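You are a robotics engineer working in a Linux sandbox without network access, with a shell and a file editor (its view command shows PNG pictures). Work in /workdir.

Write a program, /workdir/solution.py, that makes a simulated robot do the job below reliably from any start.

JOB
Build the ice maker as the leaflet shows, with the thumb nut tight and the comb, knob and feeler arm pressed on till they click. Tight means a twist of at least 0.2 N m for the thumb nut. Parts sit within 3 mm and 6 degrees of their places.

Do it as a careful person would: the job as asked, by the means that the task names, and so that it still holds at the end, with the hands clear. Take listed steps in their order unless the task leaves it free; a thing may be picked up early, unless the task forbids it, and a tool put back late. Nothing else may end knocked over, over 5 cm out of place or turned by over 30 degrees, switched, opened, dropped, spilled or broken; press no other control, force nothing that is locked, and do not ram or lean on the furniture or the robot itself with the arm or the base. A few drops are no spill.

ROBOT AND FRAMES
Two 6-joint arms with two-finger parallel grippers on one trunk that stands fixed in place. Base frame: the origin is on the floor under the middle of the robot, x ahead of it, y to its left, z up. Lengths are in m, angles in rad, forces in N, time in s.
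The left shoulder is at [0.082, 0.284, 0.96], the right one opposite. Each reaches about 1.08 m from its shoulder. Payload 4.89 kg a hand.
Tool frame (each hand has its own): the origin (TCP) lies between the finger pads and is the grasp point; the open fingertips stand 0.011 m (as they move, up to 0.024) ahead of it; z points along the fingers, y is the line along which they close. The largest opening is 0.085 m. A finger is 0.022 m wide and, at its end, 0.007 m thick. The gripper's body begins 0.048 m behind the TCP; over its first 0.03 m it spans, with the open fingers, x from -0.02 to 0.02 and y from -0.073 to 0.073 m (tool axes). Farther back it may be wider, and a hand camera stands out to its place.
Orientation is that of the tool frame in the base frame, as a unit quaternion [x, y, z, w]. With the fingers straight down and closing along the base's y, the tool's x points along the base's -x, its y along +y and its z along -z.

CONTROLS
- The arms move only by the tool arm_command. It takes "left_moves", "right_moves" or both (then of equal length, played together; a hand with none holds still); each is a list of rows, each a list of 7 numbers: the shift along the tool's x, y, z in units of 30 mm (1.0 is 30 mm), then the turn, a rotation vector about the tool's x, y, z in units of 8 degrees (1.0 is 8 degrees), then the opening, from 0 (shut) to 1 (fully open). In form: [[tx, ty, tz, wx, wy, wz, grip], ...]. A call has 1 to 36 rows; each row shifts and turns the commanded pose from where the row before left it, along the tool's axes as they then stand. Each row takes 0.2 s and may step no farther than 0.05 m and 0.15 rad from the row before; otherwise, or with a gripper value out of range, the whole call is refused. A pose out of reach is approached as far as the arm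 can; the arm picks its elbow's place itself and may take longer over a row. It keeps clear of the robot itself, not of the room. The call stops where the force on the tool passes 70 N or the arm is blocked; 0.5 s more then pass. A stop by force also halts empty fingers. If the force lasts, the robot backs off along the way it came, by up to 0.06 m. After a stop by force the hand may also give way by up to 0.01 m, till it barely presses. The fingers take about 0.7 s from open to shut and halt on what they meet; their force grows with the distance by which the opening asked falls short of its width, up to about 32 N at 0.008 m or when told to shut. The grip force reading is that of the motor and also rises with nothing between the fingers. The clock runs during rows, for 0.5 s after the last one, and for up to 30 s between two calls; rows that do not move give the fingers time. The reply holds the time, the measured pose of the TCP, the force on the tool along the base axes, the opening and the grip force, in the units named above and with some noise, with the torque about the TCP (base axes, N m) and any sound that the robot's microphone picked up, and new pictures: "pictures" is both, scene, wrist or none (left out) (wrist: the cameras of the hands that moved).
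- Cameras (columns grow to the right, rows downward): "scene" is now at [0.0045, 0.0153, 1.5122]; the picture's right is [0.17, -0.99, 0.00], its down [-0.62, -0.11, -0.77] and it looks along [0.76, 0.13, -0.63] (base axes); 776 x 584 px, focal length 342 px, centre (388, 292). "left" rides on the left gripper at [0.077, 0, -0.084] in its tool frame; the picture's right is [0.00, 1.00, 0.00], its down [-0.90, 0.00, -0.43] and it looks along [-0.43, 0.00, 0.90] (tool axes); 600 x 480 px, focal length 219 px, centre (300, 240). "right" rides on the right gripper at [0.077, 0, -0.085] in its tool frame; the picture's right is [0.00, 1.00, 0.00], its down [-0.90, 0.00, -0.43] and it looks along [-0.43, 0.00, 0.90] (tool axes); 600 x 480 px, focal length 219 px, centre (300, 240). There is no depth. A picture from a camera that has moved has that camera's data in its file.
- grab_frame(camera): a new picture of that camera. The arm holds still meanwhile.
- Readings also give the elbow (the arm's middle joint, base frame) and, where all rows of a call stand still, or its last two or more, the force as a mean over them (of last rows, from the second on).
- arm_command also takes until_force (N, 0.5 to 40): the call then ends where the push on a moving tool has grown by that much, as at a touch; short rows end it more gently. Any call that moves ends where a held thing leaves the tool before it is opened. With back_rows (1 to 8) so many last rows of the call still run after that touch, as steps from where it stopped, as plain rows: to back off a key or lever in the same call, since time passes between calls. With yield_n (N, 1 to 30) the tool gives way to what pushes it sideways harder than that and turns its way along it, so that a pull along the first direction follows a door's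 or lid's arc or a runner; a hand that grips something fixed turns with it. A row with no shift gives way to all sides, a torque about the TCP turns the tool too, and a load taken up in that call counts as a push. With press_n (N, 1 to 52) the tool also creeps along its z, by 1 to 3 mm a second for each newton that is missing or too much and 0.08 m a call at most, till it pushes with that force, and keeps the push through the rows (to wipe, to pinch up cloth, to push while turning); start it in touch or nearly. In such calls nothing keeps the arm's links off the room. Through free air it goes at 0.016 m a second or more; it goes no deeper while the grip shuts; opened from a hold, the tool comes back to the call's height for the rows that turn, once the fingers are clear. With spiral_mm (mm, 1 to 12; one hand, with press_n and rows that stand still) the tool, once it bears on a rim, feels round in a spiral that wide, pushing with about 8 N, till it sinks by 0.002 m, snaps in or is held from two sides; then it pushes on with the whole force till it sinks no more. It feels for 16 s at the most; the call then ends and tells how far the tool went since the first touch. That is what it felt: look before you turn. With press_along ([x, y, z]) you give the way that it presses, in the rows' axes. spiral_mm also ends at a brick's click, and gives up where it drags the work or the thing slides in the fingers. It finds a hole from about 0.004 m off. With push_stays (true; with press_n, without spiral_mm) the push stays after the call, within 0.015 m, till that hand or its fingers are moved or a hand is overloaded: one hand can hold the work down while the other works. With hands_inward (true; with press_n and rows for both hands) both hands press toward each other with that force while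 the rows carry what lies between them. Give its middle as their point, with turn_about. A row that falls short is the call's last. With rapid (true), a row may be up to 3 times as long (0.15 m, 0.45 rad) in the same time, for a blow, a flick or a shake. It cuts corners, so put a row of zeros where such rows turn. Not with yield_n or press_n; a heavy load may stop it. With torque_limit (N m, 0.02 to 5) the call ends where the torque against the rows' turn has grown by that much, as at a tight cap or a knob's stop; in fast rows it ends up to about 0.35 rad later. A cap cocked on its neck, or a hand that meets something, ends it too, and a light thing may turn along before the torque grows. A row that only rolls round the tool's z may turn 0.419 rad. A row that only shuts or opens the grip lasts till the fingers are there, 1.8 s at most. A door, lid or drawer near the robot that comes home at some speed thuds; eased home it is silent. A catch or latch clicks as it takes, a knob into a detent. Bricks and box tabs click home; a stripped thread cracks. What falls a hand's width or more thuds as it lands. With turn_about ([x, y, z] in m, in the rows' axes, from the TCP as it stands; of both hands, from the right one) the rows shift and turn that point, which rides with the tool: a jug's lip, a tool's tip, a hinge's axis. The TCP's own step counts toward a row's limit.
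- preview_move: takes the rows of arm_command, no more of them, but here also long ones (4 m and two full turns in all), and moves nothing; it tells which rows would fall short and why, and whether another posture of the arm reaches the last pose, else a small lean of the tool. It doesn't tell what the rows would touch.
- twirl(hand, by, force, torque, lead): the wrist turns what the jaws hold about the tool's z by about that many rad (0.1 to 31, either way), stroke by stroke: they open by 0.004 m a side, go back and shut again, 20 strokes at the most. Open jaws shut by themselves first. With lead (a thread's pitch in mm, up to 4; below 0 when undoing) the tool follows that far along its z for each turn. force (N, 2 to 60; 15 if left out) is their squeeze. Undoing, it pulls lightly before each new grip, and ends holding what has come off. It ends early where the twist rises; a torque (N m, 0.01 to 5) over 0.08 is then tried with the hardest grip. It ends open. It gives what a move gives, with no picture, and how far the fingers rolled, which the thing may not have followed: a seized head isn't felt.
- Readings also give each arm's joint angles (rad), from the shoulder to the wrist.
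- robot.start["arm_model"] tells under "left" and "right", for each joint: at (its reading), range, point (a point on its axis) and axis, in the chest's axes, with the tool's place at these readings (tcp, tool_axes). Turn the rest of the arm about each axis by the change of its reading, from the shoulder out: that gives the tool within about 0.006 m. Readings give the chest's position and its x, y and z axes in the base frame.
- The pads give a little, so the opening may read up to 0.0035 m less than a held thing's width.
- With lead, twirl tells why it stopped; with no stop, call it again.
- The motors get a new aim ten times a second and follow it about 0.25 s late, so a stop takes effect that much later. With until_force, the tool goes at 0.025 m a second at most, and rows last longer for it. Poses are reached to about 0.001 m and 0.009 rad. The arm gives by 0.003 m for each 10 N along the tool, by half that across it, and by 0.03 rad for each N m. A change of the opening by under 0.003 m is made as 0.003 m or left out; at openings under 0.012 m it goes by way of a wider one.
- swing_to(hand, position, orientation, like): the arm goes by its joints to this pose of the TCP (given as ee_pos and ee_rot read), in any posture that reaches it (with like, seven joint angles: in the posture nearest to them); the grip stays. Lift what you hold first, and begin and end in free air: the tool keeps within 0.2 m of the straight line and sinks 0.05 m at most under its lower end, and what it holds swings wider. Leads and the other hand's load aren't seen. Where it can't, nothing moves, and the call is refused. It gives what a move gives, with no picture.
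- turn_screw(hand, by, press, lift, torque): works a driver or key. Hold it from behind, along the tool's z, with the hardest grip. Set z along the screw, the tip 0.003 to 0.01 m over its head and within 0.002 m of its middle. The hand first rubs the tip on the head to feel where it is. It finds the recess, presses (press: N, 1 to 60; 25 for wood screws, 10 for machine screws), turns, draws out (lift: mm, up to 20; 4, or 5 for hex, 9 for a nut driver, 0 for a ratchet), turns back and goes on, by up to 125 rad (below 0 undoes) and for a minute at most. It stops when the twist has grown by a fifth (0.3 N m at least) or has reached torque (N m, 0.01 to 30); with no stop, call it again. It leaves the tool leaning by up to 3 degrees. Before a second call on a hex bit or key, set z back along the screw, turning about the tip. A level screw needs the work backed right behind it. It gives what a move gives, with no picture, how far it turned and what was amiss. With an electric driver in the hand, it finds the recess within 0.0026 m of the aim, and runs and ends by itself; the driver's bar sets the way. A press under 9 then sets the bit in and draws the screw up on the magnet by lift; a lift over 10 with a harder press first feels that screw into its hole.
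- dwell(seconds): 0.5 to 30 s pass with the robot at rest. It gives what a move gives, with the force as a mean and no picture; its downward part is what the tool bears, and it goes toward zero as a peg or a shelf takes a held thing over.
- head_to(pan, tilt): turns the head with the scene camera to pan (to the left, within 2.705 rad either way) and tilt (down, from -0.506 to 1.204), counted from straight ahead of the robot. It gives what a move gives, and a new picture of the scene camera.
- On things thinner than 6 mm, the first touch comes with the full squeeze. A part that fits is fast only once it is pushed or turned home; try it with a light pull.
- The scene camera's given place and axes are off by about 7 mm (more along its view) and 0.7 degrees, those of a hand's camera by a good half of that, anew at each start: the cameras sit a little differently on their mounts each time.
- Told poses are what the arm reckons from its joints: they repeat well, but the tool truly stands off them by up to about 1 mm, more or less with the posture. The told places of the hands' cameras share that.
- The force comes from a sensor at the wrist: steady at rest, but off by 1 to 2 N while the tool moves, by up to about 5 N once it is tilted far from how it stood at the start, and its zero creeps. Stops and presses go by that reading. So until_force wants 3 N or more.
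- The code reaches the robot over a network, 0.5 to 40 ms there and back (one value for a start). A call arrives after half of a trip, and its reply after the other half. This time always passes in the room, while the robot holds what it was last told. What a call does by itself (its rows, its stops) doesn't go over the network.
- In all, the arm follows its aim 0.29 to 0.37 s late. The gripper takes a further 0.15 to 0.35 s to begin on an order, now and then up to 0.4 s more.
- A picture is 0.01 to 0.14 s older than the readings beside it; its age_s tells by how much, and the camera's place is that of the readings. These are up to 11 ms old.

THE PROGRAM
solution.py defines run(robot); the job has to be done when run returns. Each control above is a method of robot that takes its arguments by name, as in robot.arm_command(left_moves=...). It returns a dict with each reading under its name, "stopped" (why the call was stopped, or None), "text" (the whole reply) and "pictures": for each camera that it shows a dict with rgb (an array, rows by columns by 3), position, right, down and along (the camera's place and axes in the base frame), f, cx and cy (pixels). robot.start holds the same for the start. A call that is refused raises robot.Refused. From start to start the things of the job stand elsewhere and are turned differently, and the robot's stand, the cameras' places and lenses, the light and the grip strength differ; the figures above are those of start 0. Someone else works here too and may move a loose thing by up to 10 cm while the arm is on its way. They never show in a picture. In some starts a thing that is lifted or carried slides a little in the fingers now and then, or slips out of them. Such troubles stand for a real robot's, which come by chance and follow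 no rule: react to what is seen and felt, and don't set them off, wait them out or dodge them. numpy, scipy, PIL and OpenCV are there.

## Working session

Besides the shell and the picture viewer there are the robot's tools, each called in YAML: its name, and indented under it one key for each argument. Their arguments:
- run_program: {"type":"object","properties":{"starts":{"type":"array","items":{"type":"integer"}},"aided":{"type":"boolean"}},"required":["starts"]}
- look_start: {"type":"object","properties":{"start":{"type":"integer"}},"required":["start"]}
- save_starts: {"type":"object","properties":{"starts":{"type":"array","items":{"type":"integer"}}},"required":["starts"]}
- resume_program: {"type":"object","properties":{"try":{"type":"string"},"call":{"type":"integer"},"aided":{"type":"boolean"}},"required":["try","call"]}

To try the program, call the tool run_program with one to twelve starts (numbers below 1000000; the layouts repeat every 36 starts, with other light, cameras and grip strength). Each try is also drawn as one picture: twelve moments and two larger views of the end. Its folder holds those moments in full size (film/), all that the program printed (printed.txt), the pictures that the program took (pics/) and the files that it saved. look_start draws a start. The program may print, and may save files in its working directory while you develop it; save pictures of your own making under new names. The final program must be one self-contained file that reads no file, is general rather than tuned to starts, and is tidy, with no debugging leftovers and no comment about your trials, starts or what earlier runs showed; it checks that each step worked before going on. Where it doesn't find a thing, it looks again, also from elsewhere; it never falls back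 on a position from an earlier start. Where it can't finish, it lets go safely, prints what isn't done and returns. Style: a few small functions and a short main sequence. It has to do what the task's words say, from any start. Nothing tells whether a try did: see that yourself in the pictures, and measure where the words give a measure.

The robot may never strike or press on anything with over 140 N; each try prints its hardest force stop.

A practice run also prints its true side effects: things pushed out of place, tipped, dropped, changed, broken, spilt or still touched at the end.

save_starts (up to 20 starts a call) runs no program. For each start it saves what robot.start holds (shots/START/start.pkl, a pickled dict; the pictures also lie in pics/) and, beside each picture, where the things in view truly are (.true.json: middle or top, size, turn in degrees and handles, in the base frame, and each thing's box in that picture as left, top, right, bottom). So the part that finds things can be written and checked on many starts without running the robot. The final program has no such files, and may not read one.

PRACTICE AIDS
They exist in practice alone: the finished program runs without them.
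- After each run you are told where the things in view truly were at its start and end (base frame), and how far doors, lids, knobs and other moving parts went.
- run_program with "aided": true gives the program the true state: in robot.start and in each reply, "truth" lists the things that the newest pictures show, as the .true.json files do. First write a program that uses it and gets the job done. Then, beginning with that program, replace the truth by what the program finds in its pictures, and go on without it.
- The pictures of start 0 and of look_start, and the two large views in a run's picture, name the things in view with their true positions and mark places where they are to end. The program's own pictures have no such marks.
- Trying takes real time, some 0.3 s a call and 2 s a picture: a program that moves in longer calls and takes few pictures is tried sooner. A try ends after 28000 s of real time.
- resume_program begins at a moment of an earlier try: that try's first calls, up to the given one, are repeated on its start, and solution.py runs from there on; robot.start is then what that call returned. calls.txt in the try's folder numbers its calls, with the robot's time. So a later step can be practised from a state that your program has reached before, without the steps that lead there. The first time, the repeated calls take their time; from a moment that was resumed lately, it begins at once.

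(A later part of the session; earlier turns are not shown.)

```bash
cd /workdir && sed -n 500,1000p solution.py
```

```text
SPINS = grid_of_moves(x=(-0.5, 0, 0.5), y=(-0.5, 0, 0.5), yaw=range(-90, 90, 2))


def aligned(part, T, views, others):
    """The thermostat is round, so its tabs alone tell how it is turned."""
    if part is not THERMOSTAT:
        return T
    doubts = 0.12 * np.sqrt(abs(SPINS[:, 1, 0]))
    tabs = refine(TAB_ENDS, T, views, others, SPINS, (0.5, 0.5, 0.2, 0.1, 0.1, 30), T, doubts)
    return T @ flat(yaw=yaw_of(inv(T) @ tabs))


def polish(shape, T, views, others, spread):
    """Tries ever smaller random moves, in the ways that spread leaves free, and fits the best."""
    for size in (4, 2, 1):
        about = pose(carry(T, shape.middle), turn_of(T) * (spread is LOOSE))
        corners = carry(inv(about) @ T, shape.corners)
        levers = [norm(np.delete(corners, i, 1), axis=1).max() for i in range(3)]
        scale = size * np.r_[1, 1, 1, np.degrees(1) / levers] * (np.array(spread) > 1)
        steps = np.vstack([np.zeros(6), np.random.default_rng(size).normal(size=(300, 6))]) * scale
        T = refine(shape, T, views, others, pose(steps[:, :3], steps[:, 3:]), spread, about)
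    return T


def coloured(rgb, colour):
    r, g, b = np.moveaxis(np.log(np.maximum(rgb, 0) + 10), -1, 0)
    light = rgb.max(-1)
    return {"blue": b - r > 0.24, "red": r - g > 0.42, "gold": (g - b > 0.42) & (r - g < 0.42),
            "dark": light < 115,
            "pale": (light > 90) & (abs(r - g) < 0.2) & (abs(g - b) < 0.27)}[colour]


def tint_match(part, T, views, others=()):
    """How well the part shows its colours, from 0 up to 1, for the colour that fits worst."""
    hits, standing = {}, tilt_of(T) < 30 and T[2, 3] < COUNTER + 15
    for view in views:
        for colour, points in part.tints_seen_from((inv(T) @ view.camera)[:3, 3], standing):
            hit = hits.setdefault(colour, [])
            points = carry(T, points)
            points = points[view.shows(points + 8 * unit(view.camera[:3, 3] - points), [view.hand, *others])]
            if len(points):
                hit += list(coloured(sample(view.rgb, view.pixel(points)[None])[0], colour))
    shares = (1.3 * np.mean(hit) if hit else 0.8 * (rank > 0) for rank, hit in enumerate(hits.values()))
    return min([1, *shares])


def some(items, count):
    return items[np.random.default_rng(0).permutation(len(items))[:count]]


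def top_edges(things):
    """Place and direction of points along the level edges of these things that show from above."""
    edges = []
    for shape, T in things:
        k = shape.seen_from(carry(inv(T), ABOVE))
        points, along = carry(T, shape.points[k]), shape.along[k] @ T[:3, :3].T
        keep = (abs(along[:, 2]) < 0.6) & (points[:, 2] > COUNTER + 3)
        for other, S in things:
            keep &= ~other.hides(carry(inv(S), points), carry(inv(S), ABOVE))
        edges += list(np.c_[points, along][keep])
    edges = np.array(edges)
    return edges[np.unique(np.round(edges[:, :2] / 1.3), axis=0, return_index=True)[1]]


class Chart:
    """The pictures laid onto level planes over a patch of the counter, as seen from above."""

    def __init__(self, views, low, high, things=()):
        self.views, self.low, self.things, self.layers = views, np.array(low, float), things, {}
        self.grid = np.dstack(np.meshgrid(*(np.arange(a, b, CELL / 2) for a, b in zip(low, high))))

    def layer(self, z):
        """Edge directions and colours at this height as a mean over the views, and where it is free."""
        if z not in self.layers:
            points = np.dstack([self.grid, np.full(self.grid.shape[:2], COUNTER + z)])
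            cells, total, weights = points[::2, ::2], 0, 0.01
            for view in self.views:
                uv = view.pixel(points).astype(np.float32)
                rgb = sample(view.rgb, uv)
                steep = (unit(view.camera[:3, 3] - cells)[..., 2:] ** 4).astype(np.float32)
                weight = cv2.remap(view.clear, uv[::2, ::2], None, cv2.INTER_LINEAR)[..., None] * steep
                edges = grain(rgb)
                edges = cv2.GaussianBlur(edges, (0, 0), 1.2) - cv2.blur(edges, (15, 15))
                total, weights = total + weight * np.dstack([edges, rgb])[::2, ::2], weights + weight
            free = ~occupied(cells.reshape(-1, 3), self.things).reshape(cells.shape[:2])
            self.layers[z] = *np.dsplit(total / weights, [2]), free
        return self.layers[z]

    def votes(self, z, what):
        """How far the cells at this height are free, or show this colour or this edge direction."""
        edges, rgb, free = self.layer(z)
        if isinstance(what, str):
            return np.pad(np.float32(free if what == "free" else coloured(rgb, what)), PAD)
        return np.pad(edges @ -np.float32([np.cos(what), np.sin(what)]), PAD)

    def guesses(self, part, rest, level, riders):
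        """Scores and poses of the part, the way up that rest has, at this height over the counter."""
        def tally(points, whats):
            total = np.zeros(self.grid[::2, ::2].shape[:2], np.float32)
            cells = np.round((points - (0, 0, COUNTER)) / (CELL, CELL, 4)).astype(int)
            for (j, i, k), what in zip(cells.tolist(), whats):
                total += votes(4 * k, what)[PAD + i:, PAD + j:][:len(total), :total.shape[1]]
            return total / len(points)

        votes, edges = cache(self.votes), top_edges([(part.shape, rest), *riders])
        weight, edges = np.sqrt(len(edges)), some(edges, 70 + 20 * len(riders))
        spots = (*part.tints_seen_from(carry(inv(rest), ABOVE), tilt_of(rest) < 30), ("free", part.shape.inner))
        spots = [(what, carry(rest, some(points, 8))) for what, points in spots if len(points)]
        step = min(15, 190 / norm(carry(rest, part.shape.corners)[:, :2], axis=1).max())
        for yaw in np.arange(0, 1 + (part.period if tilt_of(rest) < 1 else 360), step):
            S = flat(z=level, yaw=yaw)
            angles = np.round(np.arctan2(*doubled(edges[:, 3:] @ S[:2, :3].T).T[::-1]) * 2) / 2
            score = weight * tally(carry(S, edges[:, :3]), angles.tolist())
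            score *= 0.5 + np.min([tally(carry(S, p), [what] * len(p)) for what, p in spots], 0)
            for _ in range(3):
                i, j = np.unravel_index(score.argmax(), score.shape)
                yield score[i, j], flat(*self.low + CELL * np.array((j, i))) @ S @ rest
                score[max(0, i - 6):i + 7, max(0, j - 6):j + 7] = -1


def occupied(points, things):
    inside = np.zeros(len(points), bool)
    for shape, T in things:
        inside |= shape.holds(carry(inv(T), points))
    return inside


def resting(part, R):
    """The part turned by R, with its middle at x = y = 0 and its lowest corner on the counter."""
    R = pose(turn=turn_of(R))
    return pose((*-carry(R, part.shape.middle)[:2], COUNTER - carry(R, part.shape.corners)[:, 2].min())) @ R


def rests_at(part, ways):
    """The part resting at each of these tilts and sides, unless that stands it on end."""
    rests = (resting(part, pose(turn=(tilt, 0, 0)) @ flat(yaw=side)) for tilt, side in ways)
    return [rest for rest in rests if carry(rest, part.shape.middle)[2] < COUNTER + 55]


def rests_of(part):
    """Ways up in which the part may lie on the bare counter: on the larger faces of its hull."""
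    hull, ways = ConvexHull(part.shape.corners), {}
    a, b, c = hull.points[hull.simplices.T]
    for x, y, z in -hull.equations[np.argsort(-norm(np.cross(b - a, c - a), axis=1)), :3]:
        tilt = np.degrees(np.arccos(np.clip(z, -1, 1)))
        side = np.degrees(np.arctan2(x, y)) % (part.period or 1) * (abs(z) < 0.9999)
        ways.setdefault((round(tilt / 15), round(side / 22.5)), (tilt, side))
    return rests_at(part, ways.values())[:20]


def tumbles(part):
    """Ways up in which the part may lie on other things."""
    counts = {tilt: max(1, 4 * round(4 * np.sin(np.radians(tilt)))) for tilt in np.arange(0, 181, 22.5)}
    return rests_at(part, [(tilt, side) for tilt in counts
                           for side in np.arange(0, part.period or 1, 360 / counts[tilt])])


def gap_between(part, T1, T2):
    """How far the part's corners move, at most, from one pose to the other."""
    corners = part.shape.corners if part.period == 360 else np.array([(0, 0, 0), (0, 0, 15)])
    return norm(carry(T1, corners) - carry(T2, corners), axis=1).max()


def middle_of(part, T):
    return carry(T, part.shape.middle)[:2]


def apart(part, poses):
    """The first of these poses in each place."""
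    middles = np.array([middle_of(part, T) for T in poses])
    return [T for i, T in enumerate(poses) if (norm(middles[:i] - middles[i], axis=1) > 35).all()]


def flattened(T):
    return flat(*T[:2, 3], COUNTER, yaw_of(T))


def lies_flat(part, T):
    return gap_between(part, T, flattened(T)) < 4


def settled(part, T):
    """The pose without the small gap that the pictures leave between the part and the counter."""
    gap = carry(T, part.shape.corners)[:, 2].min() - COUNTER
    return flattened(T) if lies_flat(part, T) else raised(T, -gap * (abs(gap) < 1.2))


def nearest_views(views, T, count=3):
    good = [v for v in views if v.shows(T[None, :3, 3], [v.hand])[0]]
    return sorted(good, key=lambda v: norm(v.camera[:3, 3] - T[:3, 3]))[:count]


def merit_of(part, T, views, others=()):
    return likeness(part.shape, T, views, others) * (0.2 + 0.8 * tint_match(part, T, views, others))


def evidence_for(part, T, views, others):
    """Grows with the length of the pictures' edges that the part accounts for at this pose."""
    total = 0
    for view in views:
        uv, n = view.across(*view.edges_of(part.shape, T, others))
        if len(uv):
            _, cell, crowd = np.unique(np.round(uv / 2) @ (1, 1000), return_inverse=True, return_counts=True)
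            total += (((sample(view.grain, uv[None])[0] * doubled(n)).sum(1) - 0.25) / crowd[cell]).sum()
    return total * tint_match(part, T, views, others)


def possible(part, T, others):
    """Whether the part would lie on something at this pose, and within nothing."""
    inner = carry(T, part.shape.inner)
    low = inner[:, 2].min() - COUNTER
    return part is MOLD or (low > -5 and (low < 8 or occupied(inner - (0, 0, 9), others).any())
                            and occupied(inner, others).mean() < 0.2)


def alike(part, T1, T2):
    return gap_between(part, T1, T2) < 12 and T1[:3, 2] @ T2[:3, 2] > 0.85


def shortlist(part, chart, around, rests, level, count):
    """The best guesses that are possible and differ from each other."""
    poses, guesses = [], []
    for rest in rests:
        riders = [(shape, T) for shape, T in around(part, rest) if norm((T - rest)[:2, 3]) < 200]
        guesses += chart.guesses(part, rest, level, riders)
    for _, T in sorted(guesses, key=lambda guess: -guess[0])[:1000]:
        if possible(part, T, around(part, T)) and not any(alike(part, T, other) for other in poses):
            poses.append(T)
        if len(poses) == count:
            break
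    return poses


def detect(part, chart, around, fallen=False, hints=()):
    """Poses in which the part is seen, the likeliest first; around(part, T) gives the other things."""
    guesses, found = [*hints, *shortlist(part, chart, around, [resting(part, np.eye(4))], 0, 10)], []
    if fallen:
        guesses += [T for rest in rests_of(part) for T in shortlist(part, chart, around, [rest], 0, 4)]
        for z in range(0, 73, 8):
            if z == 0 or not chart.layer(z - 4)[2].all():
                guesses += shortlist(part, chart, around, tumbles(part), z, 12)
    for T in guesses:
        views, others = nearest_views(chart.views, T @ pose(part.shape.middle)), around(part, T)
        for spread, trust in ((LYING, 1), (LOOSE, 0.95))[:1 + fallen]:
            T = polish(part.shape, T, views, others, spread)
            if possible(part, T, others) and merit_of(part, T, views, others) > part.plain:
                found.append((trust * evidence_for(part, T, chart.views, others), aligned(part, T, views, others)))
    return [T for _, T in sorted(found, key=lambda finding: -finding[0])]


# ---------------------------------------------------------------- the arms

DOWN = pose(turn=(0, 180, 0))
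HIGH = COUNTER + 100        # whatever travels passes above this


def leaned(T, lean):
    """The pose turned about its own origin by a rotation vector in the base's axes."""
    return pose(T[:3, 3], lean) @ pose(turn=turn_of(T))


def lean_of(tool):
    return tilt_of(tool @ DOWN)


class Arm:
    def __init__(self, robot, side):
        self.robot, self.side = robot, side
        self.sign = 1 if side == "left" else -1
        self.shoulder = np.array([60, 420 * self.sign, 960])
        self.mount = calibrate(robot.start["pictures"][side])
        self.opening, self.clicked = 85.0, False
        self.load, self.held = None, np.eye(4)      # the part in the fingers and its pose in them
        self.note(robot.start)

    def note(self, reply):
        turn = Rotation.from_quat(reply[self.side + "_ee_rot"]).as_rotvec(degrees=True)
        self.tool = pose(1000 * np.array(reply[self.side + "_ee_pos"]), turn)
        self.width = 1000 * reply[self.side + "_width"]
        self.force = np.array(reply[self.side + "_ft_force"])
        self.clicked |= any(sound in str(reply.get("heard")) for sound in ("snap", "click"))
        return reply

    def posture(self, T):
        """Spare reach at this tool pose, heading of the arm's plane, and height of the forearm's end."""
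        wrist = T[:3, 3] - 242 * T[:3, 2] - self.shoulder
        heading = np.arctan2(wrist[1], wrist[0]) + self.sign * np.arcsin(134 / norm(wrist[:2]))
        ahead = np.array([np.cos(heading), np.sin(heading), 0])
        end = wrist - 100 * unit(np.cross(T[:3, 2], np.cross((0, 0, 1), ahead)))
        return 817 - np.hypot(end @ ahead, end[2]), np.degrees(heading), self.shoulder[2] + end[2]

    def angles(self, T):
        """The tool's lean about the base's x and y, and its yaw as the wrist has to wind it."""
        lean = unit(np.cross((0, 0, -1), T[:3, 2])) * lean_of(T)
        heading = self.posture(T)[1]
        yaw = yaw_of(leaned(T, -lean) @ DOWN)
        return np.r_[lean[:2], heading + (yaw - heading + 180) % 360 - 180]

    def reaches(self, T):
        """Whether the arm gets there, without its wrist wound up or down on the counter."""
        spare, heading, height = self.posture(T)
        return (spare > 6 and height > HIGH + 10 and abs(self.angles(T)[2] - heading) < 160
                and T[:3, 2] @ flat(yaw=heading)[:3, 0] < 0.66)

    def stretched(self, T):
        """The pose, leaned outward as far as is needed to reach it."""
        outward = unit(np.cross(T[:3, 3] - self.shoulder, (0, 0, 1)))
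        for _ in range(20):
            if self.posture(T)[0] > 8:
                break
            T = leaned(T, 2 * outward)
        return T

    def drawn_up(self, T, by):
        """A load goes straight up; empty fingers draw back along themselves."""
        return self.stretched(raised(T, by) if self.load else backed(T, by / -T[2, 2]))

    def lifted(self, T):
        """The pose drawn up till the hand and its load pass over all that is on the counter."""
        ends = np.vstack([(0, 0, 24), *(carry(self.held, self.load.shape.corners) if self.load else ())])
        height = HIGH + 30 * (lean_of(T) > 38)
        for _ in range(2):
            T = self.drawn_up(T, max(0, height - carry(T, ends)[:, 2].min()))
        return T

    def way_up(self):
        top = self.lifted(self.tool)
        return self.drawn_up(self.tool, min(25, top[2, 3] - self.tool[2, 3])), top

    def command(self, rows, **options):
        rows = [[*map(float, r), self.opening / 85] for r in rows]
        for i in range(0, len(rows), 36):
            reply = self.note(self.robot.arm_command(**{self.side + "_moves": rows[i:i + 36]}, **options))
            if reply["stopped"]:
                break
        if self.load and (self.width < 3 or "left the tool" in str(reply["stopped"])):
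            part, T, self.load, self.held = self.load, self.tool @ self.held, None, np.eye(4)
            raise Astray(part, T, "has slipped out of the fingers")
        return reply

    def move(self, *way, step=40.0, **options):
        """Goes in straight lines through these poses; tells whether it was stopped."""
        rows, T = [], self.tool
        for goal in way:
            ends = [np.r_[P[:3, 3], self.angles(P)] for P in (T, goal)]
            change = ends[1] - ends[0]
            count = int(max(norm(change[:3]) / step, norm(change[3:]) / 7)) + 1
            for x in np.linspace(*ends, count + 1)[1:]:
                after = pose(x[:3], (*x[3:5], 0)) @ flat(yaw=x[5]) @ DOWN
                rows.append(np.r_[(inv(T) @ after)[:3, 3] / 30, turn_of(inv(T) @ after) / 8])
                T = after
        return self.command(rows, **options)["stopped"]

    def go(self, *way, **options):
        """Moves through what should be free air."""
        stopped = self.move(*way, **options)
        if stopped or norm(self.force) > 25 or norm(self.tool[:3, 3] - way[-1][:3, 3]) > 20:
            raise Mishap(f"the {self.side} arm did not get through")

    def settle(self, goal):
        """Corrects till the joints, which stick a little, have the tool or its load at the goal."""
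        held = self.held
        self.go(goal @ inv(held), step=15)
        for _ in range(6):
            miss = inv(goal) @ self.tool @ held
            if norm(miss[:2, 3]) < 0.45 and abs(miss[2, 3]) < 1.2 and abs(turn_of(miss)).max() < 0.45:
                break
            self.go(self.tool @ held @ pose(-0.7 * miss[:3, 3], -0.7 * turn_of(miss)) @ inv(held))

    def lower(self, goal, clear):
        """Lets the tool or its load down till it bears."""
        self.settle(raised(goal, clear))
        self.move(raised(goal, -3) @ inv(self.held), step=1.5, until_force=6)

    def height_over(self, goal):
        return (self.tool @ self.held - goal)[2, 3]

    def let_go(self, play):
        self.load, self.held = None, np.eye(4)
        self.set_opening(self.width + play)
        self.go(*self.way_up(), step=15)

    def set_opening(self, width):
        self.opening = min(85.0, width)
        self.command(np.zeros((1, 6)))

    def look(self):
        picture = self.command(np.zeros((1, 6)), pictures="wrist")["pictures"][self.side]
        return View(picture, self.tool[:3, 3], self.mount, self.width)


# ---------------------------------------------------------------- choosing grips and places

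LEANS = (0, 10, -10, 20, -20, 30, -30)
NEARLY_UPRIGHT, NEARLY_SIDEWAYS = 22, 125       # tilts from which a part tips on by itself


@dataclass
class Hold:
    """One way for one arm to hold a part."""
    arm: Arm
    tool: np.ndarray    # in the part's frame
    width: float
    opening: float
    cost: float


def twins(part, T):
    """The poses in which the part looks the same as at T."""
    return [T @ flat(yaw=yaw) for yaw in range(0, 360, part.period or 30)]


def holds_of(part, arms, leans=(0,), grips=None):
    for arm, (rank, (x, y, z, yaw, width)), flip, lean in product(
            arms, enumerate(grips or part.grips), (0, 180), leans):
        tips = flat(x, y, z + 9 * abs(np.sin(np.radians(lean))), yaw + flip + 90)
        tool = backed(tips @ DOWN @ pose(turn=(0, lean, 0)), tip_length(width))
        opening = min(85, width + part.play)
        if not (lean and clash(hand_shape(round(opening)), tool, part.shape, np.eye(4), 0.5)):
            yield Hold(arm, tool, width, opening, 150 * (part.period == 360 and rank > 0))


def bearing(part, tool, width):
    """The area, in square mm, on which the worse placed of the two pads bears on the part."""
    pad = np.mgrid[-10:11, :1, -19.5:0].reshape(3, -1).T
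    return min(part.shape.holds(carry(tool, pad + (0, y, tip_length(width)))).sum()
               for y in (width / 2 - 0.8, 0.8 - width / 2))


@cache
def odd_holds(part, arm):
    """Holds from all sides, for a part that has fallen over or is hard to get at."""
    holds, play = [], min(8, part.play)
    for (x, y, z, yaw, width), lean, aside, depth in product(
            part.pinches, range(0, 360, 10), (0, 4, -4, 8, -8), (9, 5, 2)):
        line = pose((x, y, z), (90, 0, 0) if yaw is None else (0, 0, yaw + 90))
        tool = line @ pose(turn=(0, lean, 0)) @ pose((aside, 0, depth - tip_length(width)))
        hand = hand_shape(round(width + play))
        if bearing(part, tool, width) > 10 and not clash(hand, tool, part.shape, np.eye(4), 1):
            cost = 400 - 15 * depth + 8 * abs(aside)
            holds += [Hold(arm, tool @ flat(yaw=flip), width, width + play, cost) for flip in (0, 180)]
    return holds


def hold_in(arm):
    return Hold(arm, inv(arm.held), arm.width, min(85, arm.width + arm.load.play), 0)


def in_reach(hold, T, rise=25):
    return all(hold.arm.reaches(backed(T @ hold.tool, by)) for by in (0, rise))


def strain(hold, T):
    """Grows as the hand leans or turns its camera away from the robot, and as the arm reaches out."""
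    tool = T @ hold.tool
    return abs(hold.arm.angles(tool)[2]) + max(0, 60 - hold.arm.posture(tool)[0]) + 8 * lean_of(tool)


def has_room(hold, T, things, margin=2.4):
    bodies = hand_shape(round(hold.opening)), BULK
    return not any(clash(body, T @ hold.tool, *thing, margin) for body in bodies for thing in things)


def from_above(hold, T):
    """Whether the hand comes down steeply enough and stays off the counter."""
    tool = T @ hold.tool
    bodies = hand_shape(round(hold.width)), hand_shape(round(hold.opening)), BULK
    return lean_of(tool) < 56 and all(carry(tool, body.corners)[:, 2].min() > COUNTER + 0.3 for body in bodies)


def suiting(holds, rest):
    return [hold for hold in holds if from_above(hold, rest)]


def tipped(part, T, tilt):
    """The part resting at this tilt, toward the same side as at T."""
    side = flat(yaw=np.degrees(np.arctan2(*T[2, :2])))
    return resting(part, T @ inv(side) @ pose(turn=(tilt - tilt_of(T), 0, 0)) @ side)


def landed(part, T):
    """How the part comes to lie when it is let go of at T."""
    tilt = {NEARLY_UPRIGHT: 0, NEARLY_SIDEWAYS: 90}.get(round(tilt_of(T)), tilt_of(T))
    return flat(*middle_of(part, T)) @ tipped(part, T, tilt)


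def between(T1, T2, count=5):
    move = inv(T1) @ T2
    return [T1 @ pose(s * move[:3, 3], s * turn_of(move)) for s in np.linspace(0, 1, count)]


class Layout:
    """Where the things are, and what follows from that for the arms."""

    def __init__(self, arms):
        self.arms = arms
        self.where = {}     # poses of the mold and of the loose parts
        self.built = {}     # poses of the parts that are in, in the mold's frame
        self.area = None    # outline of the patch of counter on which the kit was laid out
        self.back = np.inf  # the x beyond which tall things may stand
```

```bash
cd /workdir && sed -n 1000,1480p solution.py
```

```text
        self.back = np.inf  # the x beyond which tall things may stand
        self.misses = []    # tool poses at which a grip has failed

    def around(self, part=None, T=None):
        """The other things, given this pose of one of them; what is built goes with the mold."""
        poses = self.where | ({} if T is None else {part: T})
        poses |= {other: poses[MOLD] @ seat for other, seat in self.built.items()}
        poses |= {arm.load: arm.tool @ arm.held for arm in self.arms if arm.load}
        return [(other.shape, S) for other, S in poses.items() if other is not part]

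    def mark_area(self):
        corners = np.vstack([carry(T, shape.corners) for shape, T in self.around()])[:, :2]
        front = corners * (0, 1) + (corners[:, 0].min(), 0)
        self.area = ConvexHull(np.vstack([corners, front]))
        self.back = middle_of(MOLD, self.where[MOLD])[0] + 110

    def on_area(self, part, T):
        sides = self.area.equations
        return (carry(T, part.shape.corners)[:, :2] @ sides[:, :2].T + sides[:, 2]).max() < 6

    def can_take(self, hold, part, T):
        """Whether the hand gets there, with camera and wrist clear of what stands behind the kit."""
        tool = T @ hold.tool
        return (from_above(hold, T) and (tool @ MOUNT)[0, 3] < self.back
                and (tool[0, 2] > -0.2 or backed(tool, 380)[0, 3] < self.back - 40)
                and in_reach(hold, T) and has_room(hold, T, self.around(part, T)))

    def missed(self, tool):
        offs = (inv(miss) @ tool for miss in self.misses)
        return any(norm(off[:3, 3]) < 3 and abs(off.diagonal()).min() > 0.98 for off in offs)

    def takes(self, part, holds):
        """Those of the holds with which the part can be taken as it lies, the best first."""
        T = self.where[part]
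        return sorted((hold for hold in holds if self.can_take(hold, part, T) and not self.missed(T @ hold.tool)),
                      key=lambda hold: hold.cost + strain(hold, T))

    def puts(self, part, holds, M, margin=0.2):
        """The holds with which the part goes into a mold at M, each with the seat that suits it best."""
        maker, found = [(MOLD.shape, np.eye(4)), *((p.shape, T) for p, T in self.built.items())], []
        for hold in holds:
            seats = [seat for seat in twins(part, pose(part.place))
                     if in_reach(hold, M @ seat, part.entry + 6)]
            seat = min(seats, key=lambda seat: strain(hold, M @ seat), default=None)
            if seats and has_room(hold, seat, maker, margin):
                found.append((hold, seat))
        return found

    def direct_way(self, part):
        def cost(way):
            return way[0].cost + strain(way[0], self.where[part]) + strain(way[0], self.where[MOLD] @ way[1])
        holds = self.takes(part, holds_of(part, self.arms)) if tilt_of(self.where[part]) < 15 else ()
        return min(self.puts(part, holds, self.where[MOLD]), key=cost, default=None)

    def hemmed_in(self, part, T, M):
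        """Whether the part would be struck as the mold goes to M, or be out of grasp beside it."""
        finished = [(MOLD.shape, M)] + [(other.shape, M @ pose(other.place)) for other in STEPS]
        path = between(self.where[MOLD], M)[1:] if M is not self.where[MOLD] else ()
        return (any(clash(MOLD.shape, P, part.shape, T, 10) for P in path)
                or not any(has_room(hold, T, finished, 5) for hold in holds_of(part, self.arms[:1])))

    def free_spots(self, part, rest, T, M):
        """Poses of the part, the way up that rest has, with room all round; the nearest to T first."""
        grid = np.mgrid[500:1000:20, -660:660:20].reshape(2, -1).T
        grid = grid[np.argsort(norm(grid - middle_of(part, T), axis=1))]
        for margin, xy, turn in product((20, 8), grid, sorted(range(-180, 180, 30), key=abs)):
            S = flat(*xy, 0, yaw_of(T) + turn) @ rest
            if (self.on_area(part, S) and not any(clash(part.shape, S, *thing, margin) for thing in self.around(part))
                    and not (tilt_of(rest) < 1 and self.hemmed_in(part, S, M))):
                yield S

    def stages(self, part, M):
        """Ways up to set the part down in, each with holds to get it there and holds to go on with."""
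        T, upright = self.where[part], resting(part, np.eye(4))
        puts = [hold for hold, _ in self.puts(part, holds_of(part, self.arms), M)]
        yield upright, self.takes(part, holds_of(part, self.arms, LEANS)), puts
        holds = [hold for arm in self.arms for hold in odd_holds(part, arm)]
        takes = self.takes(part, holds)
        yield upright, takes, puts
        if tilt_of(T) > 50:
            yield tipped(part, T, NEARLY_UPRIGHT), takes, puts
            sides = rests_at(part, product((90, NEARLY_SIDEWAYS), range(0, 360, 90)))
            for rest in (resting(part, T), *sides):
                yield rest, takes, suiting(holds, upright) + suiting(holds, tipped(part, rest, NEARLY_UPRIGHT))
            yield resting(part, T), takes, [hold for rest in sides for hold in suiting(holds, rest)]

    def relay(self, part, M):
        """A hold and a spot to set the part down at, on its way into a mold at M."""
        for rest, takes, onward in self.stages(part, M):
            takes, onward = suiting(takes, rest)[:40], suiting(onward, landed(part, rest))[:200]
            for S in self.free_spots(part, rest, self.where[part], M) if takes and onward else ():
                after = landed(part, S)
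                if any(in_reach(hold, after, 50) and self.can_take(hold, part, after) for hold in onward):
                    for hold in takes:
                        if self.can_take(hold, part, S):
                            return hold, S
        self.misses.clear()
        raise Astray(part, self.where[part], "cannot be taken as it lies")

    def arms_for(self, part, M):
        over = M @ flat(*part.place) @ flat(*part.grips[0][:2], part.grips[0][2] + part.entry + 30) @ DOWN
        return [arm for arm in self.arms if arm.posture(over)[0] > 12]

    def in_the_way(self, M):
        return [part for part, T in self.where.items() if part is not MOLD and self.hemmed_in(part, T, M)]

    def mold_spot(self):
        """The handiest pose of the mold in which an upright hand reaches all its empty places."""
        M, todo = self.where[MOLD], [part for part in STEPS if part not in self.built]
        if all(self.arms_for(part, M) for part in todo):
            return M
        takers = {part: {hold.arm for hold in self.takes(part, holds_of(part, self.arms))}
                  for part in todo if part in self.where}
        spots = []
        for x, y in product(range(-160, 1, 10), range(-100, 101, 10)):
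            S = pose((x, y, 0)) @ M
            arms = {part: set(self.arms_for(part, S)) for part in todo}
            if all(arms.values()) and self.on_area(MOLD, pose((20, 0, 0)) @ S):
                spots.append((np.hypot(x, y) + 15 * sum(not arms[p] & takers[p] for p in takers), S))
        if not spots:
            raise Mishap("there is no room to draw the mold nearer")
        spots.sort(key=lambda spot: spot[0])
        return min(spots[:60], key=lambda spot: spot[0] + 25 * len(self.in_the_way(spot[1])))[1]


# ---------------------------------------------------------------- the work

OUTLOOKS = (((820, 400, 0), (760, 270, 0), (830, 130, 0)),      # x, y and yaw of the left hand
            ((720, 500, 30), (830, 300, -40), (700, 90, 0)))
SNUG = (1, 0.2, 0.6, 0.3, 0.6, 0.3)     # how far a part may be off its grip, in the tool's axes
SLIDES = grid_of_moves(x=np.arange(-8, 8.1, 0.8), z=range(-4, 10), tip=range(-16, 17))
PIVOTS = grid_of_moves(yaw=np.arange(-25, 25, 0.5))


class Bench(Layout):
    def park(self, arm):
        if arm.tool[1, 3] * arm.sign < 460:
            arm.go(*arm.way_up(), flat(520, 480 * arm.sign, 1080) @ DOWN)

    def travel(self, arm, goal):
        """Brings the hand over the goal; it turns well short of what stands behind the kit."""
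        for other in self.arms:
            if other is not arm:
                self.park(other)
        way = [*arm.way_up(), arm.lifted(goal)]
        if abs(arm.angles(arm.tool)[2] - arm.angles(goal)[2]) > 20:
            way[2:2] = [pose((min(0, self.back - 110 - T[0, 3]), 0, 0)) @ T for T in way[1:]]
        arm.go(*way)

    def survey(self):
        """Looks over the counter, from further places as long as something is missing."""
        views, missing = [], sorted((MOLD, *STEPS), key=lambda part: -len(part.shape.points))
        for outlooks in OUTLOOKS:
            for arm, (x, y, yaw) in product(self.arms, outlooks):
                self.travel(arm, arm.stretched(flat(x, y * arm.sign, 1075, yaw * arm.sign) @ DOWN))
                views.append(arm.look())
            chart = Chart(views, (520, -660), (1060, 700))
            for part in missing:
                if found := detect(part, chart, self.around):
                    self.where[part] = found[0]
            missing = [part for part in missing if part not in self.where]
            if not missing:
                break
        if MOLD in missing:
            raise Mishap("the mold is not to be seen")
        self.mark_area()

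    def look_round(self, place, height):
        """Pictures of a place on the counter from three sides, from this height or as near to it as is free."""
        arm, views = min(self.arms, key=lambda arm: -place[1] * arm.sign), []
        arm.opening = 85
        for yaw in (0, 60, -60):
            tool = flat(*place, COUNTER + height, yaw) @ pose((height / 4, 0, 0)) @ DOWN
            tool[0, 3] = min(tool[0, 3], self.back - 65)
            while any(clash(hand_shape(85), arm.stretched(tool), *thing, 15) for thing in self.around()):
                tool = raised(tool, 10)
            self.travel(arm, arm.stretched(tool))
            arm.move(arm.stretched(tool), until_force=5)
            views.append(arm.look())
        return views

    def search(self, part, place, height, reach):
        """Pictures of a place, and the poses in which they show the part within reach of it."""
        views, fallen = self.look_round(place, height), part is not MOLD
        chart = Chart(views, place - reach, place + reach, self.around(part) if fallen else ())
        return views, detect(part, chart, self.around, fallen, [self.where[part]] if part in self.where else ())

    def confirm(self, part, T):
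        """Takes a close look at what seems to be the part; tells whether it is."""
        self.where[part] = T
        views, found = self.search(part, middle_of(part, T), 65, part.shape.size.max() / 2 + 45)
        if found and likeness(part.shape, found[0], views, self.around(part, found[0])) > part.plain + 0.12:
            self.where[part] = settled(part, found[0])
            return True
        if part is not MOLD:
            del self.where[part]
        return False

    def hunt(self, part, near):
        """Looks for a thing, first near the given pose and then all over the counter."""
        self.built.pop(part, None)
        near = self.where.get(part, near)
        seat = min(twins(part, pose(part.place)), key=lambda seat: abs(yaw_of(inv(self.where[MOLD] @ seat) @ near)))
        start, low, high = middle_of(part, near), self.area.min_bound[1], self.area.max_bound[1]
        places = [np.array((self.back - 160, y)) for y in np.linspace(low + 50, high - 50, 4)]
        for place in (start, *sorted(places, key=lambda place: norm(place - start))):
            views, found = self.search(part, place, 150, 220)
            rival = likeness(part.shape, found[0], views, self.around(part)) - 0.07 if found else 0
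            if (part is not MOLD and self.in_seat(part, seat, views, part.proud) > max(part.plain, rival)
                    and tint_match(part, self.where[MOLD] @ seat, views, self.around(part)) > 0.4):
                self.where.pop(part, None)
                self.built[part] = seat
                return
            if any(self.confirm(part, T) for T in apart(part, found)[:3]):
                return
        raise Mishap(f"the {part.name} is not to be seen")

    def sight(self, part, view):
        """Brings the pose of a thing on the counter up to date; tells whether it has been moved."""
        def like(T):
            return likeness(part.shape, T, [view], self.around(part, T))

        before = self.where[part]
        T = refine(part.shape, settled(part, before), [view], self.around(part))
        if like(T) < (0.6 if part is MOLD else 0.73) and lies_flat(part, before):
            middle = middle_of(part, before)
            found = detect(part, Chart([view], middle - 210, middle + 210), self.around)
            if found and like(found[0]) > like(T) + 0.05:
                T = found[0]
        if like(T) < part.plain - 0.05:
            raise Astray(part, before, "is not where it was")
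        self.where[part] = T if part.period == 360 else T @ flat(yaw=yaw_of(inv(T) @ before))
        return gap_between(part, before, T) > 8

    def expect(self, part, view):
        if self.sight(part, view):
            raise Moved(f"the {part.name} has been moved")

    def pick(self, part, hold):
        arm = hold.arm
        arm.opening = 85
        self.travel(arm, self.where[part] @ hold.tool)
        self.expect(part, arm.look())
        clear = min(35, tip_length(hold.width) + 6 - carry(inv(hold.tool), part.shape.corners)[:, 2].min())
        arm.opening = hold.opening
        arm.go(backed(self.where[part] @ hold.tool, clear))
        self.expect(part, arm.look())
        T = settled(part, self.where[part])
        arm.settle(backed(T @ hold.tool, clear))
        blocked = arm.move(T @ hold.tool, step=3, until_force=5) and norm((T @ hold.tool - arm.tool)[:3, 3]) > 2
        if not blocked:
            arm.set_opening(0)
        if blocked or abs(arm.width - hold.width) > 2:
            self.misses.append(T @ hold.tool)
            raise Astray(part, T, "could not be gripped properly")
        off = inv(arm.tool) @ T @ hold.tool
        arm.load, arm.held = part, pose(off[:3, 3] * (1, 0, 1), turn_of(off) * (0, 1, 0)) @ inv(hold.tool)
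        if part is not MOLD:
            del self.where[part]

    def measure(self, arm):
        """Finds how the load sits in the fingers; returns the picture that it took for that."""
        view, part = arm.look(), arm.load
        x, z, tip = SLIDES[:, 0, 3], SLIDES[:, 2, 3], SLIDES[:, 0, 2]
        doubts = 0.035 * abs(x) + np.maximum(0.012 * z, -0.035 * z) + (0.7 if part.period == 360 else 1.7) * abs(tip)
        T = refine(part.shape, view.tool @ arm.held, [view], self.around(part),
                   SLIDES, SNUG, backed(view.tool, -20), doubts)
        turned = aligned(part, T, [view], self.around(part))
        arm.held = inv(view.tool) @ turned
        if abs(yaw_of(inv(T) @ turned)) > 20:
            raise Mishap(f"the {part.name} has turned in the fingers")
        return view

    def set_down(self, arm, spot):
        part = arm.load
        self.travel(arm, spot @ inv(arm.held))
        self.measure(arm)
        arm.lower(spot, 6)
        self.where[part] = landed(part, spot)
        arm.let_go(min(8, part.play))

    def shift(self, part, M):
        """Takes a part and sets it down elsewhere; one that had fallen over is then looked at anew."""
        hold, spot = self.relay(part, M)
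        fallen = not lies_flat(part, self.where[part])
        self.pick(part, hold)
        self.set_down(hold.arm, spot)
        if fallen and not self.confirm(part, self.where[part]):
            raise Astray(part, spot, "is not where it was set down")

    def make_room(self):
        """Draws the mold into reach, if need be, and clears away what would be in its way."""
        M = self.mold_spot()
        for part in self.in_the_way(M):
            self.shift(part, M)
        if M is not self.where[MOLD]:
            holds = [hold for hold in self.takes(MOLD, holds_of(MOLD, self.arms, LEANS))
                     if self.can_take(hold, MOLD, M)]
            if not holds:
                raise Mishap("the mold is out of reach")
            arm = holds[0].arm
            self.pick(MOLD, holds[0])
            arm.go(raised(M, 0.5) @ inv(arm.held), step=8)
            self.where[MOLD] = arm.tool @ arm.held
            arm.let_go(MOLD.play)
            self.sight(MOLD, arm.look())

    def insert(self, arm):
        """Lowers the load into its place, feeling for it if need be; returns its seat."""
        part = arm.load
        for _ in range(4):
            ways = self.puts(part, [hold_in(arm)], self.where[MOLD], -1.5)
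            if not ways:
                raise Mishap(f"the {part.name} cannot be put in as it is held")
            seat = ways[0][1]
            self.travel(arm, self.where[MOLD] @ seat @ inv(arm.held))
            if self.sight(MOLD, self.measure(arm)):
                continue
            arm.go(raised(self.where[MOLD] @ seat, part.entry + 5) @ inv(arm.held), step=15)
            if self.sight(MOLD, self.measure(arm)):
                continue
            goal, limit = self.where[MOLD] @ seat, part.proud + part.slack
            arm.lower(goal, part.entry + 3)
            if arm.height_over(goal) > limit:
                self.measure(arm)
            if arm.height_over(goal) > limit:
                arm.command(np.zeros((4, 6)), press_n=9, spiral_mm=3)
            if arm.height_over(goal) <= limit:
                return seat
        raise Astray(part, self.where[MOLD], "does not go in")

    def put_in(self, part):
        if part not in self.where:
            raise Astray(part, self.where[MOLD], "has not been seen")
        self.make_room()
        for _ in range(4):
            if not self.direct_way(part):
                self.shift(part, self.where[MOLD])
        way = self.direct_way(part)
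        if not way:
            raise Mishap(f"the {part.name} is not to hand")
        arm = way[0].arm
        self.pick(part, way[0])
        for each in self.arms:
            each.clicked = False
        self.built[part] = self.insert(arm)
        arm.let_go(part.play)
        self.inspect(arm, part, part.proud)

    def in_seat(self, part, seat, views, proud):
        """How well the pictures show the part in its place."""
        goal, others = raised(self.where[MOLD] @ seat, proud), self.around(part)
        T = aligned(part, fit(part.shape, goal, views, (1, 1, 0.5, 0.5, 0.5, 2), others), views, others)
        return likeness(part.shape, T, views, others) * (abs(yaw_of(inv(goal) @ T)) < 5)

    def inspect(self, arm, part, proud=0):
        arm.set_opening(85)
        view = arm.look()
        self.sight(MOLD, view)
        if self.in_seat(part, self.built[part], [view], proud) < part.plain:
            raise Astray(part, self.where[MOLD] @ self.built[part], "is not seen in its place")

    def reach_for(self, part, grips):
        """Brings a hand over a part that is on the mold; returns the arm and the tool's goal."""
        ways = self.puts(part, holds_of(part, self.arms, grips=grips), self.where[MOLD])
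        if not ways:
            raise Mishap(f"the {part.name} is out of reach")
        hold, seat = min(ways, key=lambda way: strain(way[0], self.where[MOLD] @ way[1])
                         + norm((self.where[MOLD] @ way[1] - way[0].arm.tool)[:3, 3]))
        self.travel(hold.arm, self.where[MOLD] @ seat @ hold.tool)
        self.expect(MOLD, hold.arm.look())
        return hold.arm, self.where[MOLD] @ seat @ hold.tool

    def clicked(self):
        return any(arm.clicked for arm in self.arms)

    def press(self, part):
        """Presses a part home with the shut fingertips."""
        arm, hover = self.reach_for(part, [(0, 0, part.shape.corners[:, 2].max() + 6, 0, 0)])
        arm.set_opening(0)
        arm.lower(raised(hover, -6), 8)
        for force in (15, 25, 35, 50):
            if not self.clicked():
                arm.command(np.zeros((8, 6)), press_n=force)
        arm.move(raised(arm.tool, 15))
        arm.go(*arm.way_up(), step=15)
        if not self.clicked():
            raise Mishap(f"the {part.name} has not clicked")
        self.inspect(arm, part)

    def tighten(self, part):
        """Runs the nut down its stud till the twist tells that it is tight, and then a little further."""
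        arm, grip = self.reach_for(part, [(0, 0, 4 + part.proud, 0, 24.7)])
        arm.set_opening(34)
        arm.settle(raised(grip, 15))
        arm.settle(grip)
        for _ in range(5):
            if arm.note(arm.robot.twirl(hand=arm.side, by=31, lead=0.8, torque=0.25))["stopped"]:
                break
        arm.set_opening(0)
        turn = [(0, 0, 0, 0, 0, 0.25)]
        tight = "torque" in str(arm.command(15 * turn, torque_limit=0.25)["stopped"])
        arm.command(3 * turn)
        arm.let_go(12)
        view, M = arm.look(), self.where[MOLD]
        self.where[MOLD] = refine(MOLD.shape, M, [view], self.around(MOLD), PIVOTS, about=M @ pose(part.place))
        self.sight(MOLD, view)
        if not tight:
            raise Mishap(f"the {part.name} does not get tight")

    def free_hands(self):
        """Sets down what the hands hold, and opens them."""
        for arm in self.arms:
            part = arm.load
            if part in STEPS:
                T, hold = arm.tool @ arm.held, hold_in(arm)
                rests = resting(part, np.eye(4)), tipped(part, T, NEARLY_UPRIGHT), resting(part, T)
                spot = next((S for rest in rests if from_above(hold, rest)
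                             for S in self.free_spots(part, rest, T, self.where[MOLD])
                             if self.can_take(hold, part, S)), None)
                if spot is None:
                    raise Mishap(f"there is no room to set the {part.name} down")
                self.set_down(arm, spot)
            elif arm.opening < 85:
                arm.let_go(8)
            arm.set_opening(85)

    def fit_part(self, part):
        """One step of the leaflet."""
        if part not in self.built:
            self.put_in(part)
        if part in CLICKING:
            self.press(part)
        if part is NUT:
            self.tighten(part)

    def persist(self, part):
        """Does a step; after a mishap it frees the hands, finds what is astray and tries again."""
        troubles, astray = [], []
        while True:
            try:
                if troubles:
                    self.free_hands()
                while astray:
                    self.hunt(astray[-1].part, astray[-1].near)
                    astray.pop()
                return self.fit_part(part)
            except Mishap as mishap:
                print(f"Trouble: {mishap}.")
                troubles.append(str(mishap))
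                if troubles.count(str(mishap)) == 4 or len(troubles) == 12:
                    raise
                if isinstance(mishap, Astray):
                    astray.append(mishap)
                elif not isinstance(mishap, Moved):
                    astray.append(Astray(MOLD, self.where[MOLD], "may have been pushed"))


def run(robot):
    bench = Bench([Arm(robot, side) for side in ("left", "right")])
    todo = list(STEPS)
    try:
        bench.survey()
        while todo:
            bench.persist(todo[0])
            todo.pop(0)
    except (Mishap, robot.Refused) as trouble:
        print(f"Gave up: {trouble}. Not done: {', '.join(part.name for part in todo)}.")
    with suppress(Mishap, robot.Refused):
        bench.free_hands()
        for arm in bench.arms:
            bench.park(arm)
```

run_program:
  starts: [126,127,128,129,130,131]

```text
start 126: the program ran to its end; ended at 710 s after 316 calls; force stops 0; side effects: none; picture: runs/055_start126/film.png
truly, at the start (base frame, m): ejector rake middle [0.678, 0.068, 0.9], turned 69.0 degrees; fill cup middle [0.852, 0.173, 0.908], turned -21.0 degrees; mold thermostat middle [0.925, 0.198, 0.893], turned -74.0 degrees; drive module middle [0.782, -0.273, 0.91], turned 106.0 degrees; head cover middle [0.68, -0.417, 0.905], turned -126.0 degrees; stripper comb middle [0.832, 0.35, 0.893], turned -87.0 degrees; thumb nut middle [0.87, -0.305, 0.893], turned -22.0 degrees; size knob middle [0.693, -0.224, 0.892], turned -165.0 degrees; feeler arm middle [0.691, -0.108, 0.894], turned -55.0 degrees
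truly, at the end (base frame, m): ejector rake middle [0.835, -0.071, 0.934], turned -90.0 degrees; fill cup middle [0.837, 0.03, 0.928], turned -90.0 degrees; mold thermostat middle [0.798, -0.18, 0.919], turned -90.0 degrees; head cover middle [0.834, -0.181, 0.931], turned -90.0 degrees; stripper comb middle [0.809, -0.065, 0.922], turned -90.0 degrees; thumb nut middle [0.873, -0.181, 0.96], turned -46.0 degrees; size knob middle [0.827, -0.184, 0.959], turned -166.0 degrees; feeler arm middle [0.768, -0.094, 0.92], turned -90.0 degrees; sandwich press switch middle [0.879, 0.65, 0.913], turned to -7.0 degrees (shut -7.0, open 7.0); bread roll middle [0.92, 0.36, 0.908]
truly, parts that move: sandwich press switch turns from -7 (shut) to 7 (open) degrees: -7 at the start, -7 to -7 on the way, -7 at the end; sandwich press plate turns from 0 (shut) to 100 (open) degrees: -0 at the start, -0 to -0 on the way, -0 at the end; relay drawer slides from 0 (shut) to 110 (open) mm: 0 at the start, 0 to 0 on the way, 0 at the end; door switch drawer slides from 0 (shut) to 110 (open) mm: 0 at the start, 0 to 0 on the way, 0 at the end
Trouble: the stripper comb has been moved.

start 127: the program ran to its end; ended at 620 s after 261 calls; force stops 0; side effects: none; picture: runs/055_start127/film.png
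truly, at the start (base frame, m): ejector rake middle [0.754, 0.311, 0.9], turned 174.0 degrees; fill cup middle [0.882, 0.245, 0.908], turned -23.0 degrees; mold thermostat middle [0.722, 0.142, 0.893], turned -173.0 degrees; drive module middle [0.777, -0.146, 0.91], turned 22.0 degrees; head cover middle [0.831, -0.243, 0.905], turned -57.0 degrees; stripper comb middle [0.719, 0.479, 0.893], turned 144.0 degrees; thumb nut middle [0.904, -0.141, 0.893], turned 2.0 degrees; size knob middle [0.664, -0.141, 0.892], turned 80.0 degrees; feeler arm middle [0.674, 0.008, 0.894], turned -119.0 degrees
truly, at the end (base frame, m): ejector rake middle [0.809, 0.052, 0.934], turned -93.0 degrees; fill cup middle [0.815, 0.153, 0.928], turned -92.0 degrees; head cover middle [0.803, -0.058, 0.931], turned -93.0 degrees; stripper comb middle [0.783, 0.06, 0.922], turned -93.0 degrees; thumb nut middle [0.841, -0.06, 0.96], turned -3.0 degrees; size knob middle [0.795, -0.06, 0.959], turned 85.0 degrees; feeler arm middle [0.741, 0.032, 0.92], turned -93.0 degrees; bread roll middle [0.92, 0.51, 0.908]
truly, parts that move: sandwich press switch turns from -7 (shut) to 7 (open) degrees: -7 at the start, -7 to -7 on the way, -7 at the end; relay drawer slides from 0 (shut) to 110 (open) mm: 0 at the start, 0 to 0 on the way, 0 at the end; door switch drawer slides from 0 (shut) to 110 (open) mm: 0 at the start, 0 to 0 on the way, 0 at the end; union drawer slides from 0 (shut) to 110 (open) mm: 0 at the start, 0 to 0 on the way, 0 at the end; overload drawer slides from 0 (shut) to 110 (open) mm: -0 at the start, -0 to -0 on the way, -0 at the end; o-ring drawer slides from 0 (shut) to 110 (open) mm: 0 at the start, 0 to 0 on the way, 0 at the end

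start 128: the program ran to its end; ended at 688 s after 324 calls; force stops 0; side effects: none; picture: runs/055_start128/film.png
truly, at the start (base frame, m): ejector rake middle [0.665, 0.118, 0.9], turned 84.0 degrees; fill cup middle [0.876, 0.079, 0.908], turned -54.0 degrees; mold thermostat middle [0.712, 0.001, 0.893], turned -136.0 degrees; drive module middle [0.727, -0.335, 0.91], turned -11.0 degrees; head cover middle [0.878, -0.385, 0.905], turned -84.0 degrees; stripper comb middle [0.799, 0.139, 0.893], turned 101.0 degrees; thumb nut middle [0.941, -0.172, 0.893], turned 47.0 degrees; size knob middle [0.839, -0.32, 0.892], turned -178.0 degrees; feeler arm middle [0.665, -0.092, 0.894], turned 87.0 degrees
truly, at the end (base frame, m): ejector rake middle [0.817, -0.122, 0.934], turned -91.0 degrees; fill cup middle [0.818, -0.021, 0.928], turned -90.0 degrees; mold thermostat middle [0.779, -0.231, 0.919], turned -92.0 degrees; head cover middle [0.815, -0.232, 0.931], turned -91.0 degrees; stripper comb middle [0.79, -0.115, 0.922], turned -91.0 degrees; thumb nut middle [0.853, -0.232, 0.96], turned 29.0 degrees; size knob middle [0.808, -0.235, 0.959], turned -141.0 degrees; feeler arm middle [0.749, -0.145, 0.92], turned -91.0 degrees; sandwich press switch middle [0.879, 0.6, 0.913], turned to -7.0 degrees (shut -7.0, open 7.0)
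truly, parts that move: sandwich press switch turns from -7 (shut) to 7 (open) degrees: -7 at the start, -7 to -7 on the way, -7 at the end; sandwich press plate turns from 0 (shut) to 100 (open) degrees: -0 at the start, -0 to -0 on the way, -0 at the end

start 129: the program ran to its end; ended at 748 s after 330 calls; force stops 0; side effects: none; picture: runs/055_start129/film.png
truly, at the start (base frame, m): ejector rake middle [0.697, 0.303, 0.9], turned -120.0 degrees; fill cup middle [0.79, 0.3, 0.908], turned 178.0 degrees; mold thermostat middle [0.784, 0.252, 0.893], turned -16.0 degrees; drive module middle [0.886, -0.144, 0.91], turned 171.0 degrees; head cover middle [0.751, -0.278, 0.905], turned -70.0 degrees; stripper comb middle [0.77, 0.517, 0.893], turned -153.0 degrees; thumb nut middle [0.711, 0.009, 0.893], turned 123.0 degrees; size knob middle [0.707, -0.099, 0.892], turned 71.0 degrees; feeler arm middle [0.666, 0.152, 0.894], turned -16.0 degrees
truly, at the end (base frame, m): ejector rake middle [0.799, 0.072, 0.934], turned -91.0 degrees; fill cup middle [0.801, 0.173, 0.928], turned -91.0 degrees; head cover middle [0.797, -0.037, 0.931], turned -91.0 degrees; stripper comb middle [0.772, 0.079, 0.922], turned -91.0 degrees; thumb nut middle [0.835, -0.038, 0.96], turned 111.0 degrees; size knob middle [0.789, -0.04, 0.959], turned 74.0 degrees; feeler arm middle [0.731, 0.05, 0.92], turned -91.0 degrees; bread roll middle [0.92, 0.51, 0.908]
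truly, parts that move: sandwich press switch turns from -7 (shut) to 7 (open) degrees: -7 at the start, -7 to -7 on the way, -7 at the end; relay drawer slides from 0 (shut) to 110 (open) mm: 0 at the start, 0 to 0 on the way, 0 at the end; door switch drawer slides from 0 (shut) to 110 (open) mm: 0 at the start, 0 to 0 on the way, 0 at the end; union drawer slides from 0 (shut) to 110 (open) mm: 0 at the start, 0 to 0 on the way, 0 at the end; overload drawer slides from 0 (shut) to 110 (open) mm: -0 at the start, -0 to -0 on the way, -0 at the end
Trouble: the thermostat has turned in the fingers.

start 130: the program ran to its end; ended at 687 s after 287 calls; force stops 0; side effects: none; picture: runs/055_start130/film.png
truly, at the start (base frame, m): ejector rake middle [0.791, 0.276, 0.9], turned 16.0 degrees; fill cup middle [0.809, 0.194, 0.908], turned 66.0 degrees; mold thermostat middle [0.752, 0.206, 0.893], turned -40.0 degrees; drive module middle [0.834, -0.234, 0.91], turned 131.0 degrees; head cover middle [0.712, -0.37, 0.905], turned -75.0 degrees; stripper comb middle [0.739, 0.408, 0.893], turned -92.0 degrees; thumb nut middle [0.674, -0.051, 0.893], turned -86.0 degrees; size knob middle [0.708, -0.133, 0.892], turned 38.0 degrees; feeler arm middle [0.68, 0.061, 0.894], turned 74.0 degrees; ice mold middle [0.824, -0.03, 0.926], turned -90.0 degrees
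truly, at the end (base frame, m): ejector rake middle [0.817, -0.022, 0.934], turned -91.0 degrees; fill cup middle [0.819, 0.08, 0.928], turned -91.0 degrees; mold thermostat middle [0.778, -0.13, 0.919], turned -89.0 degrees; head cover middle [0.814, -0.131, 0.931], turned -91.0 degrees; stripper comb middle [0.79, -0.015, 0.922], turned -91.0 degrees; thumb nut middle [0.852, -0.132, 0.96], turned -101.0 degrees; size knob middle [0.806, -0.134, 0.959], turned 23.0 degrees; feeler arm middle [0.749, -0.044, 0.92], turned -91.0 degrees; bread roll middle [0.92, 0.41, 0.908]
truly, parts that move: sandwich press switch turns from -7 (shut) to 7 (open) degrees: -7 at the start, -7 to -7 on the way, -7 at the end; relay drawer slides from 0 (shut) to 110 (open) mm: 0 at the start, 0 to 0 on the way, 0 at the end; door switch drawer slides from 0 (shut) to 110 (open) mm: 0 at the start, 0 to 0 on the way, 0 at the end; union drawer slides from 0 (shut) to 110 (open) mm: 0 at the start, 0 to 0 on the way, 0 at the end

start 131: the program ran to its end; ended at 708 s after 306 calls; force stops 0; side effects: none; picture: runs/055_start131/film.png
truly, at the start (base frame, m): ejector rake middle [0.684, 0.308, 0.9], turned -73.0 degrees; fill cup middle [0.661, 0.097, 0.908], turned 170.0 degrees; mold thermostat middle [0.718, 0.163, 0.893], turned -145.0 degrees; drive module middle [0.813, -0.207, 0.91], turned 111.0 degrees; head cover middle [0.84, -0.302, 0.905], turned -87.0 degrees; stripper comb middle [0.779, 0.347, 0.893], turned 88.0 degrees; thumb nut middle [0.741, -0.147, 0.893], turned 114.0 degrees; size knob middle [0.703, -0.218, 0.892], turned -135.0 degrees; feeler arm middle [0.67, -0.018, 0.894], turned 68.0 degrees
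truly, at the end (base frame, m): ejector rake middle [0.827, 0.031, 0.934], turned -97.0 degrees; fill cup middle [0.839, 0.131, 0.928], turned -97.0 degrees; head cover middle [0.814, -0.078, 0.931], turned -97.0 degrees; stripper comb middle [0.801, 0.04, 0.922], turned -97.0 degrees; thumb nut middle [0.852, -0.083, 0.96], turned 79.0 degrees; size knob middle [0.806, -0.08, 0.959], turned -146.0 degrees; feeler arm middle [0.758, 0.015, 0.92], turned -97.0 degrees; bread roll middle [0.92, 0.46, 0.908]
truly, parts that move: sandwich press switch turns from -7 (shut) to 7 (open) degrees: -7 at the start, -7 to -7 on the way, -7 at the end; relay drawer slides from 0 (shut) to 110 (open) mm: 0 at the start, 0 to 0 on the way, 0 at the end; door switch drawer slides from 0 (shut) to 110 (open) mm: 0 at the start, 0 to 0 on the way, 0 at the end; union drawer slides from 0 (shut) to 110 (open) mm: 0 at the start, 0 to 0 on the way, 0 at the end; overload drawer slides from 0 (shut) to 110 (open) mm: -0 at the start, -0 to -0 on the way, -0 at the end
```

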